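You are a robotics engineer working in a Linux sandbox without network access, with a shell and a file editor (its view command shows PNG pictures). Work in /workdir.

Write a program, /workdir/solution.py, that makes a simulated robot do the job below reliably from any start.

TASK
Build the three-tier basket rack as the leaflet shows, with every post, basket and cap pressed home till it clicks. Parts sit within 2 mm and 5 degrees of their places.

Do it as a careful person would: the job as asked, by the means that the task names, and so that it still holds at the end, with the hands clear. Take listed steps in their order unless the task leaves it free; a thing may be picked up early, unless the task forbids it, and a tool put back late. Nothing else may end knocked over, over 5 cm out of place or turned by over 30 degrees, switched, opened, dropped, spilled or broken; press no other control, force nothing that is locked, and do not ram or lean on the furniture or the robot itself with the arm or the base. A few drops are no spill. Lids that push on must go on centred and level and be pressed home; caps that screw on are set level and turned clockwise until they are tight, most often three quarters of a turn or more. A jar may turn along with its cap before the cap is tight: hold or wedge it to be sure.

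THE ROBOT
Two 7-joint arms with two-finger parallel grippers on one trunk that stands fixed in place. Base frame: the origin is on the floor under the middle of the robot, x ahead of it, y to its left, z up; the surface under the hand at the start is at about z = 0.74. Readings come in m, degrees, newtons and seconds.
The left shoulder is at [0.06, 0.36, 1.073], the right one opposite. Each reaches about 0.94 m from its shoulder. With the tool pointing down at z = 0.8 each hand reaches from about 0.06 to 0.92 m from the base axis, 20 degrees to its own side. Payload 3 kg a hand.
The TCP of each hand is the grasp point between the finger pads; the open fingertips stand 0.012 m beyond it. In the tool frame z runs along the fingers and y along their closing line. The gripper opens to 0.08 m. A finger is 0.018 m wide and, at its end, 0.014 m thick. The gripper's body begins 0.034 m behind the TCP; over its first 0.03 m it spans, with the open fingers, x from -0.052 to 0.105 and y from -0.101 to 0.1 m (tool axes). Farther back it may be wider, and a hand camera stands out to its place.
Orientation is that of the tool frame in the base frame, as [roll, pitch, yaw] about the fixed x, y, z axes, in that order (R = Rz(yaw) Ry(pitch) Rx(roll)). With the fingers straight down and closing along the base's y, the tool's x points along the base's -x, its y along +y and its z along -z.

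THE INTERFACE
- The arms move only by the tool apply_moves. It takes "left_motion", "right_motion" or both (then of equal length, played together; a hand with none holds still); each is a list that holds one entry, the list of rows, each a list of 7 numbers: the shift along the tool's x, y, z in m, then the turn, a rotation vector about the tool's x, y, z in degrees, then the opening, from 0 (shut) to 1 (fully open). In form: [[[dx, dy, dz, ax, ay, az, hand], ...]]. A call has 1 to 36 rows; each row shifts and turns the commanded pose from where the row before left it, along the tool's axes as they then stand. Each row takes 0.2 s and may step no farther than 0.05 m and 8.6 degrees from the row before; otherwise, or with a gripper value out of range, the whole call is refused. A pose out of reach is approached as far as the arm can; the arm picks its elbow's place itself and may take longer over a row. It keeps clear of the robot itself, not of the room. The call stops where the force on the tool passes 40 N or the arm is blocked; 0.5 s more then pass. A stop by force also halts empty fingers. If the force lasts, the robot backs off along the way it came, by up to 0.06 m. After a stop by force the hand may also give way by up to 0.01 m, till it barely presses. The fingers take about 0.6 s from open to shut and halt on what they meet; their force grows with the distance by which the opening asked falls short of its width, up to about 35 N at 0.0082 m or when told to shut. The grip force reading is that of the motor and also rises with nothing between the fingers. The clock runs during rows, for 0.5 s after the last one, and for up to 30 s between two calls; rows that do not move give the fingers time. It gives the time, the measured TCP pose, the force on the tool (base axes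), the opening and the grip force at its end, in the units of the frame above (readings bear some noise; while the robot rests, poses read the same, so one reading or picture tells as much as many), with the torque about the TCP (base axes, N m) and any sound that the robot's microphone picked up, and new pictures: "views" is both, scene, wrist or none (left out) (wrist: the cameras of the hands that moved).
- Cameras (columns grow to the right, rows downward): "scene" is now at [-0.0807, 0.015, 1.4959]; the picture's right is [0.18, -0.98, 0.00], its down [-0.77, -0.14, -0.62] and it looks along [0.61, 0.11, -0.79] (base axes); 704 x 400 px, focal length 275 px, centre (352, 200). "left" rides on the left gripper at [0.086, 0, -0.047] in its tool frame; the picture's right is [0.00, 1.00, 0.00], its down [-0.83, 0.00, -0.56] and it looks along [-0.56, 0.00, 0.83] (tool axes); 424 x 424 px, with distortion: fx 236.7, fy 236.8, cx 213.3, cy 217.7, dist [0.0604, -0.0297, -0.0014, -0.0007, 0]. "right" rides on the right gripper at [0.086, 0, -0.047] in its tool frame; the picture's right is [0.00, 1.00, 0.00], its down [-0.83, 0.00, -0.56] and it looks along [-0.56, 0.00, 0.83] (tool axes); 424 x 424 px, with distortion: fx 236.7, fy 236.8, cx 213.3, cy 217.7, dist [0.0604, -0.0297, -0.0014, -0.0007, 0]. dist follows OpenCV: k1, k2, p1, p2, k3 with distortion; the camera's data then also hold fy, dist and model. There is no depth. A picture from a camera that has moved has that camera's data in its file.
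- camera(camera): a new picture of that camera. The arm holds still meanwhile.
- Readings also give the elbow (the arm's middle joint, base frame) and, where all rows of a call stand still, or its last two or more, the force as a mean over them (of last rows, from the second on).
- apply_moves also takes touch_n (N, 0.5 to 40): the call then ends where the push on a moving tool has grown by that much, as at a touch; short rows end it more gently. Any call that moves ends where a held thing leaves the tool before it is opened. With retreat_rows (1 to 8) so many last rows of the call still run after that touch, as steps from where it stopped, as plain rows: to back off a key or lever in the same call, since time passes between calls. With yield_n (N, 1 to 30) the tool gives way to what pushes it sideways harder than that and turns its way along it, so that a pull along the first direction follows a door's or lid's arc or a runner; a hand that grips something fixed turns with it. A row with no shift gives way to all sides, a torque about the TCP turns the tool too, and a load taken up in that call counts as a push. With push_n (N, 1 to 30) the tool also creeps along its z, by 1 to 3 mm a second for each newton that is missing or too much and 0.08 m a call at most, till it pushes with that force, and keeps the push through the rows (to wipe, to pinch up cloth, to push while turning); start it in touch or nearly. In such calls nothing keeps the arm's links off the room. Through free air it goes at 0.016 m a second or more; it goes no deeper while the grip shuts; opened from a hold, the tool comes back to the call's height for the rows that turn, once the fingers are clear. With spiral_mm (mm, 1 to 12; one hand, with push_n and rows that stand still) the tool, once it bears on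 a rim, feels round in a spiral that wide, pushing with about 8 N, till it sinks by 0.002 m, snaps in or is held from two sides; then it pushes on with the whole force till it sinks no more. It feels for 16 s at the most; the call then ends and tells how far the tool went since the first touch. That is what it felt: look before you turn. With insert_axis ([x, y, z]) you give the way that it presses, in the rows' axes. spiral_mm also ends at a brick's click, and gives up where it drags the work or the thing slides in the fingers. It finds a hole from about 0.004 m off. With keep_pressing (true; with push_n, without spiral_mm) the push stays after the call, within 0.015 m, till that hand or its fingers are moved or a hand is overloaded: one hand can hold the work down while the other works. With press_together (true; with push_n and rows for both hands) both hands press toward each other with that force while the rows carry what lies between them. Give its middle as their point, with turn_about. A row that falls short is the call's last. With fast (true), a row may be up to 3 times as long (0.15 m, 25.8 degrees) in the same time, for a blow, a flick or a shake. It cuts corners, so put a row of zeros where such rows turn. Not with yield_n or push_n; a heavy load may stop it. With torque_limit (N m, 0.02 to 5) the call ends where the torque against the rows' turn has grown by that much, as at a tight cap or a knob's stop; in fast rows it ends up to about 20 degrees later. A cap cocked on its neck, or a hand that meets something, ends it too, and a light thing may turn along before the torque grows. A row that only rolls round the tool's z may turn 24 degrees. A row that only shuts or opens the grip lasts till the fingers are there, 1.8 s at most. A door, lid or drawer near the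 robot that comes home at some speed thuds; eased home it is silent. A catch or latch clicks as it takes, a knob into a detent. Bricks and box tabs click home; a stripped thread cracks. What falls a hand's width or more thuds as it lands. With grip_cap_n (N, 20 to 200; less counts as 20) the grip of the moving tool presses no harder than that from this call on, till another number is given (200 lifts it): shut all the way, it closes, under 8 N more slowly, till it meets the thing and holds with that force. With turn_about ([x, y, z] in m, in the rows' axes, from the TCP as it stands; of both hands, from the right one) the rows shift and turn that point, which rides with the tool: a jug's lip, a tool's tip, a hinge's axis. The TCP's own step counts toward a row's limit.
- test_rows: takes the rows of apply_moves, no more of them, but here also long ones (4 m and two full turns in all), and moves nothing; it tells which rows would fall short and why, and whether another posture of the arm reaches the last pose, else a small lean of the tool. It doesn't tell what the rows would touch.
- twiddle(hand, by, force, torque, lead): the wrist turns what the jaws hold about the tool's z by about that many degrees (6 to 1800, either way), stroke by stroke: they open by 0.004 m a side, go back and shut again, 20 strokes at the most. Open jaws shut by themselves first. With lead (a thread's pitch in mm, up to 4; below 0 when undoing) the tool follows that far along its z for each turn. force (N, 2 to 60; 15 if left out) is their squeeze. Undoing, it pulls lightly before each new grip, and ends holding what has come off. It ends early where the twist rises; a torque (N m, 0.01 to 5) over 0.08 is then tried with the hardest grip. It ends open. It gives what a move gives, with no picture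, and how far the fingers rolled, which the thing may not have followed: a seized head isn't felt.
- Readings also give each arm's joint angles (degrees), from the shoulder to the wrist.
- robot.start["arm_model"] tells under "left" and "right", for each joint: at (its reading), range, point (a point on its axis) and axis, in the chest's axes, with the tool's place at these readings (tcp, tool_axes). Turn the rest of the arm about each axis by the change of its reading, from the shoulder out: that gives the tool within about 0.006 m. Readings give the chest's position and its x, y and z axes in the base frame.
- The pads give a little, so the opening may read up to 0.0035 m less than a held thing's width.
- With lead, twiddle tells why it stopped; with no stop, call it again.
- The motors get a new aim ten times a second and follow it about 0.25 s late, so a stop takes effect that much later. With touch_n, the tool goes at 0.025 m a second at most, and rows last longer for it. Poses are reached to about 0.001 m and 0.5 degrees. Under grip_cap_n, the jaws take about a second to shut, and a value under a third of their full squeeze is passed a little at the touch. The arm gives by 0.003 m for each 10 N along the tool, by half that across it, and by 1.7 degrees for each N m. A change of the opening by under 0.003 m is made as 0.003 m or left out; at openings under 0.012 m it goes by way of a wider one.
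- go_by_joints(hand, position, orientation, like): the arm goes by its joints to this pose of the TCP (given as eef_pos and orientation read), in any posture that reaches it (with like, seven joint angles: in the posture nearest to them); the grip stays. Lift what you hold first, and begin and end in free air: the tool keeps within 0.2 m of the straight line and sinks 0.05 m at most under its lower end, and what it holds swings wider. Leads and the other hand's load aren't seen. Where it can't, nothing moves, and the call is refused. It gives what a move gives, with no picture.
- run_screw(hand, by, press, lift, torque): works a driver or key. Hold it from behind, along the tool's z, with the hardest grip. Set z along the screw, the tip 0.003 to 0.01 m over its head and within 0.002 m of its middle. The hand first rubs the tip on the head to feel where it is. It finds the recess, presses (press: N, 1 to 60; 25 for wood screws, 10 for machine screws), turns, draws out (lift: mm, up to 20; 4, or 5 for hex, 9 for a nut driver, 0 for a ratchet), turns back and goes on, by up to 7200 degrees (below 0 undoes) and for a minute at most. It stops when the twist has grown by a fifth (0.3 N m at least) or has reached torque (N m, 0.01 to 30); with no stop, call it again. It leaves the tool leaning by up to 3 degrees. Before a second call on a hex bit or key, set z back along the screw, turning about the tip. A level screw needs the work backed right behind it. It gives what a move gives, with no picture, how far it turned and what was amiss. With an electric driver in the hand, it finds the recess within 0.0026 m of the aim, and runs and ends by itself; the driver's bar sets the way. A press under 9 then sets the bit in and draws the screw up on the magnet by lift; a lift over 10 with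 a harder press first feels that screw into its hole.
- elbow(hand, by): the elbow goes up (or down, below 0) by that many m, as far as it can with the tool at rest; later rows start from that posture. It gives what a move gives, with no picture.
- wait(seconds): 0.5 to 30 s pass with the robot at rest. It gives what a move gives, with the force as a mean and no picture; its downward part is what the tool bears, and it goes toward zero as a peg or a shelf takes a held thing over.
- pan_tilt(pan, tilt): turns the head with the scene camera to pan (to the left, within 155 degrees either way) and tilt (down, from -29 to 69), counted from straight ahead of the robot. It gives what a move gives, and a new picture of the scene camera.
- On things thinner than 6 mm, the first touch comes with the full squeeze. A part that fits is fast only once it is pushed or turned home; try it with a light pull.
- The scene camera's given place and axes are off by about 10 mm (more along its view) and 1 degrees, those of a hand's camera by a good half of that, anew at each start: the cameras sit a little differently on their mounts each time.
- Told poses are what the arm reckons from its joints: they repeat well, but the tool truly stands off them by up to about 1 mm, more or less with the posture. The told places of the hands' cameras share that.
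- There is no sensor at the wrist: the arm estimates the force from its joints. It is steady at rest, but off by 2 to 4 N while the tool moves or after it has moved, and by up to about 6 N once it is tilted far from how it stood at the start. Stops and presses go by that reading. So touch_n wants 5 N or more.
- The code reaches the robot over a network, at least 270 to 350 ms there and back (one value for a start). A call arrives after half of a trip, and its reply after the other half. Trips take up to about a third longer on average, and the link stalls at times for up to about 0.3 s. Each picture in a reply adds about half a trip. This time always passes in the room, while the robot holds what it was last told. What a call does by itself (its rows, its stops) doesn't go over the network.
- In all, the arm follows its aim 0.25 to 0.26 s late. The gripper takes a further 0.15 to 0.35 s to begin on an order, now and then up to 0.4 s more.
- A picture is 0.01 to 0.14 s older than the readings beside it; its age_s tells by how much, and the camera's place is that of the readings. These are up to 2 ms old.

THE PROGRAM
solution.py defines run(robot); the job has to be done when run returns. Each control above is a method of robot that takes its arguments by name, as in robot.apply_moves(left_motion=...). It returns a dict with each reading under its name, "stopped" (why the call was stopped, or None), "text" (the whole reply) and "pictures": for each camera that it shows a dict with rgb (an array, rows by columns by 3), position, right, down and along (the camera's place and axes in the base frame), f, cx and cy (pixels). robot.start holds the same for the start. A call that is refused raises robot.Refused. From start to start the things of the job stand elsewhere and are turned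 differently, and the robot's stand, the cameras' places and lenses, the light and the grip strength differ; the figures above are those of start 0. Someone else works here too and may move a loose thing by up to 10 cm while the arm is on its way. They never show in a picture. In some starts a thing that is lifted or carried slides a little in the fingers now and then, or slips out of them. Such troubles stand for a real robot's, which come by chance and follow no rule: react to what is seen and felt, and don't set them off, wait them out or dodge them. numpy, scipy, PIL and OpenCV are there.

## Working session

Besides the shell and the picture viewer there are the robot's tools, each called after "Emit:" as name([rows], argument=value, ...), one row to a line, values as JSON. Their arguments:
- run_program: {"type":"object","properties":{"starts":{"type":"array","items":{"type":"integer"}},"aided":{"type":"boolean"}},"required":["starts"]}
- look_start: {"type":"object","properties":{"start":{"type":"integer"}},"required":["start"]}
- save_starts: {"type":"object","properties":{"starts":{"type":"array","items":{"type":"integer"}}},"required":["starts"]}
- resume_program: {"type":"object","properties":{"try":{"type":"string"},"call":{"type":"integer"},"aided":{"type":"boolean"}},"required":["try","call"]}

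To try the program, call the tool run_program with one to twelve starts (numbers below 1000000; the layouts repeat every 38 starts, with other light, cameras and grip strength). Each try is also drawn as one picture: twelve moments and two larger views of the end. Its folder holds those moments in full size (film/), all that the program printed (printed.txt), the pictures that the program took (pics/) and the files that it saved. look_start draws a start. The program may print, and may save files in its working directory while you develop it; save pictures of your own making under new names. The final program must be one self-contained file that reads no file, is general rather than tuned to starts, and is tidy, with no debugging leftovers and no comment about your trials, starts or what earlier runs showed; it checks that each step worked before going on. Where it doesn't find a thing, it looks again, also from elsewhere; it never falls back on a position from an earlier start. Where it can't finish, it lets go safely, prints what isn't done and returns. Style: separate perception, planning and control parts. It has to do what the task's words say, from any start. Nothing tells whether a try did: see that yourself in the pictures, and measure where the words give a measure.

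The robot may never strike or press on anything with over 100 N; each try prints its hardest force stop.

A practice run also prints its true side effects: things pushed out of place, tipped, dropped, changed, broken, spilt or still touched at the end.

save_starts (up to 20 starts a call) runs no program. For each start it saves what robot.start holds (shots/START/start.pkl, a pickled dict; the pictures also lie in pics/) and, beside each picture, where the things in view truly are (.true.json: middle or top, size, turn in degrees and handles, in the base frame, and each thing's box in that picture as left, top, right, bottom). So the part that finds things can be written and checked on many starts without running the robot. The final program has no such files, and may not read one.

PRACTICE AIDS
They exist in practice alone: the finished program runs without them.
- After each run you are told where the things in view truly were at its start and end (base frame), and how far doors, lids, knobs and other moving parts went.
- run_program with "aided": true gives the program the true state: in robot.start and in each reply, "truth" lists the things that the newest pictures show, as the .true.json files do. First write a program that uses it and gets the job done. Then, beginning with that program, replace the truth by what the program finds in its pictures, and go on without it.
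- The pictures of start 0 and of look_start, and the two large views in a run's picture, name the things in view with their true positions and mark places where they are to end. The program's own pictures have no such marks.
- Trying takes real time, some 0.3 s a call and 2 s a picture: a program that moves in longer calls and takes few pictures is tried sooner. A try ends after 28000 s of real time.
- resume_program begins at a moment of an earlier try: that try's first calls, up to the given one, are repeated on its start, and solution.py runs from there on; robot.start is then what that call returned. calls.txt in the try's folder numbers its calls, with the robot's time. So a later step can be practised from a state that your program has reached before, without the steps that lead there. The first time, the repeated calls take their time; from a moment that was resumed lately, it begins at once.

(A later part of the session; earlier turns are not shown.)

```bash
cd /workdir; wc -l runs/051_start384/log.txt; cut -c1-220 runs/051_start384/log.txt | tail -150
```

```text
448 runs/051_start384/log.txt
 1090    touched at (0.1 -0.8 -17.9 | 0.2 0.2 0.0) [119.1, -1.9, -103.8, 173.8, -18.4, 6.3, -56.7]
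 1092    off 0 16.9 0.2 (331.3 255.4 825.4 | 180.0 0.0 89.6) [110.4, -2.2, -95.6, 173.7, -20.4, 6.7, -55.3]
 1092 TROUBLE the left arm fell short of its goal
 1096 pick divider (333.0 -354.0 749.2 | 0.0 0.0 92.0)
 1102    elbow left 0.17 -> 0.04 [ 19. -36. -12.]
 1108    locate divider (333.0 -354.0 749.2 | 0.0 0.0 92.0) -> (332.2 -353.9 749.3 | 0.2 -0.0 90.4)
 1108    grasp right fit 16.92 [90.  0.  0.] 0.015
 1114    follow 0.75 (333.7 -353.9 749.3 | 0.2 -0.0 90.1)
 1114    locate divider (332.2 -353.9 749.3 | 0.2 -0.0 90.4) -> (333.7 -353.9 749.3 | 0.2 -0.0 90.1)
 1123    grip divider 0.0021 [1.7, 2.1, 2.0]
 1125 fit divider right
 1133    elbow right -0.26 -> -0.03 [ 16. -43.   7.]
 1136    held 0.73 (0.3 0.0 40.2 | -180.0 0.0 180.0) -> (0.3 -0.9 40.2 | 179.3 0.0 -180.0)
 1136    rack (358.7 -43.2 927.0 | 0.0 0.0 89.4)
 1142    poke (1.1 0.8 34.8 | 0.3 -0.2 -0.2) [0.5, 1.5, 2.4]
 1153    held 0.81 (0.3 -0.9 40.2 | 179.3 0.0 -180.0) -> (0.3 -0.7 40.2 | 178.9 0.0 179.9)
 1153    rack (358.8 -43.2 927.0 | 0.0 0.0 89.3)
 1159    poke (-0.1 0.7 34.5 | -0.0 -0.2 0.0) [-0.2, 1.3, 1.5]
 1171    held 0.86 (0.3 -0.7 40.2 | 178.9 0.0 179.9) -> (0.3 -0.6 40.2 | 178.7 0.0 179.8)
 1171    rack (358.8 -43.0 927.2 | 0.0 0.0 89.3)
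 1177    poke (1.1 0.7 34.7 | 0.3 -0.3 -0.5) [-1.0, 0.7, 3.4]
 1188    held 0.85 (0.3 -0.6 40.2 | 178.7 0.0 179.8) -> (0.3 -0.9 40.2 | 178.6 0.0 179.7)
 1188    rack (358.8 -43.1 927.0 | 0.0 0.0 89.3)
 1194    poke (0.2 0.2 34.1 | 0.2 0.3 0.1) [0.1, 1.9, 1.8]
 1205    held 0.86 (0.3 -0.9 40.2 | 178.6 0.0 179.7) -> (0.3 -0.8 40.2 | 178.5 0.0 179.7)
 1205    rack (358.9 -43.0 927.1 | 0.0 0.0 89.3)
 1211    poke (0.1 -0.2 34.6 | 0.1 -0.2 0.1) [0.4, 1.3, 1.7]
 1223    held 0.79 (0.3 -0.8 40.2 | 178.5 0.0 179.7) -> (0.3 -0.8 40.2 | 178.4 0.0 179.6)
 1223    rack (358.7 -43.1 927.3 | 0.0 0.0 89.3)
 1229    poke (1.3 0.2 34.8 | 0.0 -0.4 0.2) [0.5, 1.4, 1.1]
 1239 TROUBLE the divider does not go into its slots
 1240 put aside right (334.8 -353.9 749.3 | -1.7 -0.0 90.3) [90. -0.  0.]
 1251    down at (-0.6 2.0 -12.9 | -0.3 0.0 0.4)
 1262    elbow right -0.27 -> -0.05 [-31. -37.  14.]
 1268    elbow left 0.06 -> 0.06 [ -3. -47. -11.]
 1297    elbow right -0.13 -> -0.07 [-15. -54.  12.]
 1302    elbow right -0.15 -> -0.06 [ 16. -37.  16.]
 1304    posts [0.06, 0.06, 0.06, 0.12, 0.1, 0.08, 0.14, 0.07, 0.27]
 1304    spots [0.99, 0.98, 0.94, 0.59, 0.31]
 1304    spots []
 1304 survey {'post': 0, 'cap': 0, 'divider': 2, 'blue': 0, 'pink': 0, 'yellow': 0} table 0.7402 edge 0.249
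 1304 stock {'post': 0, 'cap': 0, 'divider': 2, 'blue': 0, 'pink': 0, 'yellow': 0}
 1304 pick divider (336.0 -354.0 749.2 | 0.0 0.0 92.0)
 1311    locate divider (336.0 -354.0 749.2 | 0.0 0.0 92.0) -> False
 1311 TROUBLE the divider is not where it was
 1339    elbow right 0.06 -> 0.01 [-26. -44.  -3.]
 1350    elbow right -0.16 -> -0.08 [ 15. -38.  21.]
 1353    posts [0.05, 0.03, 0.13, 0.16, 0.16, 0.06, 0.03, 0.05, 0.27, 0.15]
 1353    spots [0.98, 0.94, 0.94, 0.64, 0.63, 0.3]
 1353    spots []
 1353 survey {'post': 0, 'cap': 0, 'divider': 1, 'blue': 0, 'pink': 0, 'yellow': 0} table 0.7402 edge 0.249
 1363    fallen fits divider [(1.31, 106, 1), (0.92, 80, 0), (0.81, 80, 0), (0.86, 96, -2)]
 1363    spot [ 0.345 -0.396  0.749] ('divider', '(335.1 -353.9 768.0 | 106.1 -0.8 90.4)')
 1363 stock {'post': 0, 'cap': 0, 'divider': 2, 'blue': 0, 'pink': 0, 'yellow': 0}
 1363 pick divider (333.0 255.0 749.2 | 0.0 0.0 88.0)
 1372    locate divider (333.0 255.0 749.2 | 0.0 0.0 88.0) -> (332.3 255.2 749.3 | 0.4 -0.0 89.7)
 1372    grasp left fit 24.57 [-90.   0.   0.] 0.033
 1378    follow 0.91 (331.3 255.2 749.4 | 0.4 -0.0 89.6)
 1378    locate divider (332.3 255.2 749.3 | 0.4 -0.0 89.7) -> (331.3 255.2 749.4 | 0.4 -0.0 89.6)
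 1385    grip divider 0.0021 [1.9, -0.3, -0.1]
 1388 fit divider left
 1396    elbow left -0.26 -> -0.05 [ 23. -33.  14.]
 1399    held 0.95 (0.5 -0.0 39.4 | -180.0 0.2 0.0) -> (0.5 0.0 39.4 | -180.0 0.2 0.2)
 1399    rack (359.7 -43.8 927.0 | 0.0 0.0 88.8)
 1418    poke (0.4 1.2 -0.1 | 0.0 0.1 -0.4) [1.6, -0.5, -0.3]
 1418    held 0.69 (0.5 0.0 39.4 | -180.0 0.2 0.2) -> (0.5 -0.1 39.4 | 179.9 0.2 0.4)
 1418    in slot (1.1 -0.1 -0.0 | -0.1 0.1 0.5)
 1430    tab -0.4
 1432 pick divider (335.1 -353.9 768.0 | 106.1 -0.8 90.4)
 1432 TROUBLE the divider cannot be grasped
 1469    posts [0.06, 0.07, 0.14, 0.21, 0.19, 0.11, 0.03, 0.04, 0.11, 0.19]
 1469    spots [0.95, 0.95, 0.6, 0.33]
 1469    spots []
 1469 survey {'post': 0, 'cap': 0, 'divider': 0, 'blue': 0, 'pink': 0, 'yellow': 0} table 0.7402 edge 0.249
 1486    fallen fits divider [(0.64, 72, 180), (0.38, 71, -163), (0.36, 68, -160), (0.71, 52, -1)]
 1486    spot [ 0.369 -0.354  0.749] None
 1501    fallen fits divider [(1.35, 106, 0), (0.81, 78, 0), (0.84, 98, -3), (1.36, 107, 0)]
 1501    spot [ 0.345 -0.399  0.749] ('divider', '(335.2 -353.6 767.7 | 107.4 -0.4 90.2)')
 1501 stock {'post': 0, 'cap': 0, 'divider': 1, 'blue': 0, 'pink': 0, 'yellow': 0}
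 1501 pick divider (335.2 -353.6 767.7 | 107.4 -0.4 90.2)
 1501 TROUBLE the divider cannot be grasped
 1540    elbow right -0.15 -> -0.05 [ 20. -36.  12.]
 1543    posts [0.06, 0.06, 0.06, 0.12, 0.1, 0.08, 0.13, 0.08, 0.24]
 1543    spots [0.99, 0.99, 0.98, 0.96, 0.6, 0.31]
 1543    spots []
 1543 survey {'post': 0, 'cap': 0, 'divider': 0, 'blue': 0, 'pink': 0, 'yellow': 0} table 0.7402 edge 0.249
 1556    fallen fits divider [(1.03, 99, 1), (0.66, 77, 179), (1.03, 99, 1), (0.44, 69, -164)]
 1556    spot [ 0.369 -0.36   0.749] ('divider', '(332.4 -352.2 759.8 | 99.0 1.2 90.7)')
 1556 stock {'post': 0, 'cap': 0, 'divider': 1, 'blue': 0, 'pink': 0, 'yellow': 0}
 1556 pick divider (332.4 -352.2 759.8 | 99.0 1.2 90.7)
 1556 TROUBLE the divider cannot be grasped
 1563    elbow right 0.09 -> 0.07 [ 21. -34. -24.]
 1564    elbow right 0.07 -> 0.05 [ 13. -32. -16.]
 1604    elbow right -0.18 -> -0.07 [ 18. -38.  19.]
 1607    posts [0.06, 0.04, 0.12, 0.15, 0.16, 0.06, -0.01, 0.05, 0.2, 0.1]
 1607    spots [0.97, 0.93, 0.63, 0.63]
 1607    spots []
 1607 survey {'post': 0, 'cap': 0, 'divider': 0, 'blue': 0, 'pink': 0, 'yellow': 0} table 0.7402 edge 0.249
 1618    fallen fits divider [(1.3, 106, 0), (0.71, 71, 1), (0.92, 81, 0), (0.88, 98, -3)]
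 1618    spot [ 0.345 -0.396  0.749] ('divider', '(335.0 -353.8 768.2 | 106.3 -0.4 90.3)')
 1618 stock {'post': 0, 'cap': 0, 'divider': 1, 'blue': 0, 'pink': 0, 'yellow': 0}
 1618 pick divider (335.0 -353.8 768.2 | 106.3 -0.4 90.3)
 1618 TROUBLE the divider cannot be grasped
 1647    elbow right 0.05 -> 0.05 [-12. -48. -10.]
 1659    posts [0.06, 0.07, 0.14, 0.2, 0.18, 0.11, 0.04, 0.04, 0.11]
 1659    spots [0.96, 0.95, 0.62, 0.31]
 1659    spots []
 1659 survey {'post': 0, 'cap': 0, 'divider': 0, 'blue': 0, 'pink': 0, 'yellow': 0} table 0.7402 edge 0.249
 1672    fallen fits divider [(0.62, 66, -180), (1.01, 100, 1), (0.99, 100, 1), (0.99, 99, 1)]
 1672    spot [ 0.369 -0.354  0.749] ('divider', '(332.8 -352.2 760.0 | 99.8 1.1 90.8)')
 1672 stock {'post': 0, 'cap': 0, 'divider': 1, 'blue': 0, 'pink': 0, 'yellow': 0}
 1672 pick divider (332.8 -352.2 760.0 | 99.8 1.1 90.8)
 1672 TROUBLE the divider cannot be grasped
 1677    elbow right 0.05 -> 0.05 [ 16. -32. -18.]
 1700    elbow left -0.13 -> -0.02 [ 37. -24.   7.]
 1708    elbow left 0.08 -> 0.04 [  5. -36. -12.]
 1721    elbow right -0.15 -> -0.05 [ 20. -36.  12.]
 1724    posts [0.06, 0.06, 0.06, 0.12, 0.11, 0.09, 0.14, 0.07, 0.23, 0.22]
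 1724    spots [0.98, 0.98, 0.98, 0.97, 0.97, 0.61, 0.3]
 1724    spots []
 1724 survey {'post': 0, 'cap': 0, 'divider': 0, 'blue': 0, 'pink': 0, 'yellow': 0} table 0.7402 edge 0.249
 1734    fallen fits divider [(0.71, 72, 1), (1.32, 106, 0), (0.84, 98, -3), (1.32, 108, 0)]
 1734    spot [ 0.345 -0.399  0.749] ('divider', '(335.3 -353.8 768.3 | 107.6 -0.2 90.2)')
 1734 stock {'post': 0, 'cap': 0, 'divider': 1, 'blue': 0, 'pink': 0, 'yellow': 0}
 1734 pick divider (335.3 -353.8 768.3 | 107.6 -0.2 90.2)
 1734 TROUBLE the divider cannot be grasped
 1743    elbow right 0.05 -> 0.05 [ -4. -31. -16.]
 1746    elbow left 0.06 -> 0.06 [  1. -53. -11.]
 1767    elbow right 0.08 -> 0.04 [-19. -45.  -9.]
 1778    elbow right -0.13 -> -0.07 [ 20. -37.  17.]
 1781    posts [0.05, 0.04, 0.12, 0.17, 0.16, 0.06, 0.01, 0.05, 0.19, 0.1]
 1781    spots [0.98, 0.97, 0.95, 0.94, 0.63, 0.3]
 1781    spots []
 1781 survey {'post': 0, 'cap': 0, 'divider': 0, 'blue': 0, 'pink': 0, 'yellow': 0} table 0.7402 edge 0.249
 1792    fallen fits divider [(1.33, 106, 0), (0.92, 82, 0), (0.74, 74, 0), (0.88, 98, -3)]
 1792    spot [ 0.345 -0.396  0.749] ('divider', '(334.8 -353.7 769.1 | 106.5 -0.0 90.1)')
 1792 stock {'post': 0, 'cap': 0, 'divider': 1, 'blue': 0, 'pink': 0, 'yellow': 0}
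 1792 pick divider (334.8 -353.7 769.1 | 106.5 -0.0 90.1)
 1792 TROUBLE the divider cannot be grasped
 1817    off 0 2.4 0.2 (420.0 413.5 1120.2 | 180.0 0.0 180.0) [-4.8, -35.3, -3.0, 144.7, -2.0, 70.7, -6.5]
 1820    elbow right 0.06 -> 0.06 [-11. -48. -11.]
 1833    posts [0.06, 0.08, 0.14, 0.19, 0.19, 0.1, 0.03, 0.04, 0.11]
 1833    spots [0.96, 0.95, 0.93, 0.59, 0.31]
 1833    spots []
 1833 survey {'post': 0, 'cap': 0, 'divider': 0, 'blue': 0, 'pink': 0, 'yellow': 0} table 0.7402 edge 0.249
 1847    fallen fits divider [(0.79, 94, 0), (0.61, 65, 180), (0.78, 95, -1), (1.19, 109, 0)]
 1847    spot [ 0.366 -0.357  0.749] ('divider', '(335.9 -353.5 767.2 | 108.7 -0.1 90.2)')
 1847 stock {'post': 0, 'cap': 0, 'divider': 1, 'blue': 0, 'pink': 0, 'yellow': 0}
 1847 pick divider (335.9 -353.5 767.2 | 108.7 -0.1 90.2)
 1847 TROUBLE the divider cannot be grasped
```

```bash
cd /workdir; cut -c1-200 runs/051_start384/log.txt | sed -n 255,302p; cat dev/src/40_job.py | wc -l; grep -n "^def \|^class \|    def " dev/src/40_job.py dev/src/22_plans.py dev/src/30_arm.py
```

```text
  965    follow [(0.87, array([-0.0005,  0.0021, -0.0001])), (0.57, array([-0.0012,  0.0019,  0.    ])), (0.87, array([-0.0007,  0.0019, -0.0001]))]
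  965    locate cap (525.1 254.5 749.2 | -0.0 -0.1 -29.9) -> (524.6 256.7 749.1 | 0.2 -0.2 -29.9)
  971    grip cap 0.02 [0.4, -0.8, 0.1]
  973 fit cap left
  979    slide -1.0
  979    held 0.94 (-0.1 0.0 23.0 | 180.0 0.2 180.0) -> (-1.5 0.0 23.0 | -180.0 0.3 -180.0)
  979    rack (363.1 -46.2 925.8 | 0.0 0.0 90.3)
  988    poke (-0.1 -0.3 10.1 | 0.1 0.2 0.2) [0.7, -1.6, -1.8]
  994    poke (0.9 1.2 1.7 | 0.1 0.2 0.2) [1.3, -0.5, 0.5]
  996    heard snap
  996    press 20 (300.7 58.6 982.7 | 179.9 0.0 160.8) 0.0202
 1000 pick cap (285.0 -460.7 740.4 | 0.3 0.0 0.0)
 1000    grasp right set down 15.41 [-45.  30.  -0.] 0.097
 1004    off 0 2.2 0.3 (420.0 413.5 1120.2 | 180.0 0.0 180.0) [4.6, -35.4, -11.2, 144.7, -6.8, 70.3, -2.6]
 1007    follow [(0.9, array([ 0.0007, -0.0012, -0.    ])), (1.0, array([ 0.0006, -0.0007,  0.    ])), (0.98, array([ 0.0008, -0.0014, -0.    ]))]
 1007    locate cap (285.0 -460.7 740.4 | 0.3 0.0 0.0) -> (285.7 -461.9 740.4 | 0.1 -0.0 -0.0)
 1014    grip cap 0.0202 [1.4, 1.2, 1.6]
 1016    slide -0.0
 1016    held 0.94 (-11.7 0.0 20.9 | 180.0 30.1 180.0) -> (-11.6 0.2 20.9 | -180.0 29.9 -180.0)
 1016 put aside right (525.0 -345.0 749.2 | 0.0 0.0 30.0) [30. 30. -0.]
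 1024    elbow right 0.08 -> 0.06 [-16.  31.  21.]
 1025    elbow right 0.06 -> 0.06 [-16.  31.  21.]
 1029    down at (0.4 -0.6 -0.2 | -0.2 -0.1 -0.2)
 1032 pick cap (525.0 -345.5 749.2 | 0.3 -0.1 30.0)
 1032    grasp right fit 0.06 [0. 0. 0.] 0.204
 1037    follow [(0.76, array([ 0.0017,  0.0012, -0.0001])), (0.7, array([0.001 , 0.001 , 0.0001])), (0.79, array([0.0012, 0.0007, 0.0001]))]
 1037    locate cap (525.0 -345.5 749.2 | 0.3 -0.1 30.0) -> (526.7 -344.3 749.2 | 0.3 -0.4 30.0)
 1044    grip cap 0.0202 [-0.1, 1.9, 1.1]
 1045 fit cap right
 1053    elbow right -0.14 -> -0.04 [ 31. -43.   9.]
 1053    slide -0.0
 1053    held 1.0 (-0.1 0.0 22.2 | 180.0 0.2 180.0) -> (-1.4 0.8 22.2 | 179.9 0.4 180.0)
 1053    rack (359.3 -43.3 927.2 | 0.0 0.0 90.0)
 1064    poke (0.8 0.3 1.5 | 0.0 -0.1 -0.1) [1.5, 2.3, 2.1]
 1066    heard snap
 1066    press 20 (297.6 -147.9 982.7 | 179.9 -0.2 -159.8) 0.0202
 1069 pick divider (330.0 255.0 749.2 | 0.0 0.0 88.0)
 1074    elbow right 0.08 -> 0.05 [ -5. -31. -14.]
 1078    locate divider (330.0 255.0 749.2 | 0.0 0.0 88.0) -> (332.5 255.4 749.3 | 0.7 -0.1 89.7)
 1078    grasp left fit 16.57 [-90.   0.   0.] 0.033
 1084    follow 0.91 (331.3 255.4 749.4 | 0.6 -0.1 89.6)
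 1084    locate divider (332.5 255.4 749.3 | 0.7 -0.1 89.7) -> (331.3 255.4 749.4 | 0.6 -0.1 89.6)
 1088    touched at (0.1 -0.9 -17.9 | 0.2 0.2 0.0) [119.1, -1.9, -103.8, 173.8, -18.4, 6.3, -56.8]
 1090    touched at (0.2 -0.8 -17.9 | 0.2 0.2 0.0) [119.1, -1.9, -103.8, 173.8, -18.4, 6.3, -56.7]
 1090    touched at (0.1 -0.8 -17.9 | 0.2 0.2 0.0) [119.1, -1.9, -103.8, 173.8, -18.4, 6.3, -56.7]
 1092    off 0 16.9 0.2 (331.3 255.4 825.4 | 180.0 0.0 89.6) [110.4, -2.2, -95.6, 173.7, -20.4, 6.7, -55.3]
 1092 TROUBLE the left arm fell short of its goal
 1096 pick divider (333.0 -354.0 749.2 | 0.0 0.0 92.0)
608
dev/src/40_job.py:11:class Builder:
dev/src/40_job.py:14:    def __init__(self, robot):
dev/src/40_job.py:23:    def build(self):
dev/src/40_job.py:39:    def next_step(self):
dev/src/40_job.py:57:    def travel(self, arm, goal, pivot=(0, 0, 0)):
dev/src/40_job.py:64:    def trying(self, tool):
dev/src/40_job.py:72:    def go(self, arm, goal, pivot=(0, 0, 0)):
dev/src/40_job.py:75:    def park(self, arm):
dev/src/40_job.py:81:    def get_clear(self):
dev/src/40_job.py:91:    def view_from(self, arm, pose, opening=0.06):
dev/src/40_job.py:100:    def take_stock(self):
dev/src/40_job.py:115:    def identify_spots(self):
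dev/src/40_job.py:129:    def find_again(self, point):
dev/src/40_job.py:134:    def inspect(self, spot):
dev/src/40_job.py:142:    def survey(self):
dev/src/40_job.py:164:    def calibrate(self, arm, guess):
dev/src/40_job.py:187:    def locate(self, part, view):
dev/src/40_job.py:199:    def locate_rack(self, view, as_seen=False):
dev/src/40_job.py:217:    def locate_load(self, arm, view):
dev/src/40_job.py:227:    def fetch(self, kind):
dev/src/40_job.py:252:    def shift_basket(self, plan):
dev/src/40_job.py:264:    def drag(self, part, plan):
dev/src/40_job.py:281:    def pick_up(self, part, planner):
dev/src/40_job.py:311:    def reach_for(self, arm, part, grasp, seen_twice):
dev/src/40_job.py:333:    def hand_over(self, giver):
dev/src/40_job.py:359:    def put_aside(self, arm):
dev/src/40_job.py:379:    def set_down(self, arm, tool):
dev/src/40_job.py:393:    def fit(self, arm):
dev/src/40_job.py:405:    def lay_base(self, arm):
dev/src/40_job.py:413:    def hover_over(self, arm, place, height):
dev/src/40_job.py:427:    def plug_in(self, arm):
dev/src/40_job.py:447:    def feel_for_socket(self, arm, home, misses):
dev/src/40_job.py:452:        def tip_from_home(tool):
dev/src/40_job.py:468:    def stack_basket(self, arm):
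dev/src/40_job.py:479:    def hover_with_basket(self, arm):
dev/src/40_job.py:496:    def feel_for_posts(self, arm, home):
dev/src/40_job.py:510:    def press_basket(self):
dev/src/40_job.py:528:    def slot_divider(self, arm):
dev/src/40_job.py:549:    def between_ribs(self, arm, slot):
dev/src/40_job.py:559:    def seat_divider(self, arm, slot):
dev/src/40_job.py:584:    def finish(self):
dev/src/40_job.py:599:def run(robot):
dev/src/22_plans.py:2:class Grasp:
dev/src/22_plans.py:16:def turned_tools(part, leans, rolls=(0,), turn=0):
dev/src/22_plans.py:27:def pads_on(world, tool, point, opening):
dev/src/22_plans.py:33:def righting_lean(axis_in_tool):
dev/src/22_plans.py:38:def post_grasps(world, part):
dev/src/22_plans.py:63:def cap_grasps(world, part):
dev/src/22_plans.py:71:def roomy_cap_grasps(world, part):
dev/src/22_plans.py:99:def is_propped(part):
dev/src/22_plans.py:104:def divider_grasps(world, part):
dev/src/22_plans.py:125:def basket_grasps(world, part):
dev/src/22_plans.py:140:def rate_grasps(world, part, arms, without=(), wanted=lambda grasp: True):
dev/src/22_plans.py:160:def basket_placing(arm, held, target):
dev/src/22_plans.py:168:def peeking_pose(home, load):
dev/src/22_plans.py:174:def peeking_cost(world, arm, home, load):
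dev/src/22_plans.py:181:def plan_basket_grasp(world, part, without=()):
dev/src/22_plans.py:183:    def total_cost(grasp):
dev/src/22_plans.py:193:def socket_reach(pose):
dev/src/22_plans.py:199:def well_placed(world, rack, margin=0.0):
dev/src/22_plans.py:205:def plan_rack_place(world):
dev/src/22_plans.py:231:def shift_cost(world, basket, shift):
dev/src/22_plans.py:236:def free_shifts(world, basket):
dev/src/22_plans.py:243:    def is_free(shift):
dev/src/22_plans.py:258:def plan_shift(world, basket, shifts):
dev/src/22_plans.py:273:def plan_room(world, part):
dev/src/22_plans.py:280:    def helpful(basket, wanted):
dev/src/22_plans.py:299:def dragged(world, part, shift):
dev/src/22_plans.py:308:def free_drags(world, part, points):
dev/src/22_plans.py:315:    def room(pose):
dev/src/22_plans.py:318:    def is_free(shift):
dev/src/22_plans.py:331:def plan_drag(world, part):
dev/src/22_plans.py:340:    def cost_after(shift):
dev/src/22_plans.py:346:    def strain(arm, tool, shift):
dev/src/22_plans.py:362:def plan_rack_return(world):
dev/src/22_plans.py:372:def plan_fitting(world, arm, kind, held, place):
dev/src/22_plans.py:385:def best_place(world, arm, kind, held):
dev/src/22_plans.py:396:def facing_view(divider):
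dev/src/22_plans.py:402:def plan_inspection(world, spot):
dev/src/22_plans.py:426:def hiding_places(world):
dev/src/22_plans.py:432:def free_ground(world, kind):
dev/src/22_plans.py:445:def clear_spots(world, free, arm, next_arms):
dev/src/22_plans.py:450:    def margin(name, spot):
dev/src/22_plans.py:464:def setting_leans(load):
dev/src/22_plans.py:476:def settled(world, part):
dev/src/22_plans.py:484:def easy_to_take(world, part, arms):
dev/src/22_plans.py:493:def plan_setting_down(world, arm, load):
dev/src/22_plans.py:523:def plan_lift(world, arm, tool, load):
dev/src/22_plans.py:532:    def ease(shift):
dev/src/22_plans.py:540:def plan_hand_over(world, giver, taker, load):
dev/src/22_plans.py:563:def fitting_arms(world, kind):
dev/src/22_plans.py:570:def plan_grasp(world, part):
dev/src/22_plans.py:582:def follow_grasp(world, part, planned):
dev/src/22_plans.py:584:    def wanted(grasp):
dev/src/22_plans.py:593:def choose_part(world, kind):
dev/src/22_plans.py:604:    def cost(part):
dev/src/22_plans.py:613:def blocking_post(world, basket):
dev/src/22_plans.py:622:def in_the_way(world, part):
dev/src/22_plans.py:631:def ready_to_fit(world, load):
dev/src/22_plans.py:636:def between_the_pads(load):
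dev/src/22_plans.py:649:def refit(world, load, place, tool):
dev/src/22_plans.py:658:def likeliest_offset(misses):
dev/src/22_plans.py:667:def off_slot(world, slot, pose):
dev/src/22_plans.py:673:def plan_pressing(world, arms):
dev/src/22_plans.py:681:def rack_overviews(world, tool):
dev/src/22_plans.py:687:def parking_pose(world, arm):
dev/src/22_plans.py:692:def easy_joints(arm, pose):
dev/src/22_plans.py:699:def opening_view(world, arm, attempt):
dev/src/22_plans.py:705:def work_area(world, views):
dev/src/22_plans.py:717:def survey_views(world, arm, area, attempt):
dev/src/22_plans.py:726:def calibration_views(arm, basket):
dev/src/30_arm.py:5:class Trouble(Exception):
dev/src/30_arm.py:9:class Missing(Trouble):
dev/src/30_arm.py:13:class Arm:
dev/src/30_arm.py:18:    def __init__(self, robot, name):
dev/src/30_arm.py:30:    def read(self, reply):
dev/src/30_arm.py:45:    def look(self):
dev/src/30_arm.py:48:    def rows(self, poses):
dev/src/30_arm.py:53:    def would_fall_short(self, poses):
dev/src/30_arm.py:58:    def send(self, poses, **options):
dev/src/30_arm.py:70:    def move(self, *goals, step=0.042, pivot=(0, 0, 0)):
dev/src/30_arm.py:93:    def twist(self):
dev/src/30_arm.py:97:    def awkward(self):
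dev/src/30_arm.py:101:    def raise_elbow(self):
dev/src/30_arm.py:112:    def untwist(self):
dev/src/30_arm.py:122:    def approach(self, goal):
dev/src/30_arm.py:128:    def feel(self, goal, force, step=0.0015):
dev/src/30_arm.py:137:    def lower(self, goal):
dev/src/30_arm.py:142:    def push_down(self, depth, force, step=0.0015):
dev/src/30_arm.py:145:    def press_till_click(self, depth, forces):
dev/src/30_arm.py:154:    def wipe(self, shift, force):
dev/src/30_arm.py:159:    def rise(self, height, step=0.02):
dev/src/30_arm.py:162:    def wiggle(self, radius, turn, heights):
dev/src/30_arm.py:173:    def rock_down(self, z, force):
dev/src/30_arm.py:181:    def wait(self, seconds):
dev/src/30_arm.py:184:    def set_opening(self, opening):
dev/src/30_arm.py:188:    def grip(self, part, width):
dev/src/30_arm.py:198:    def release(self):
```

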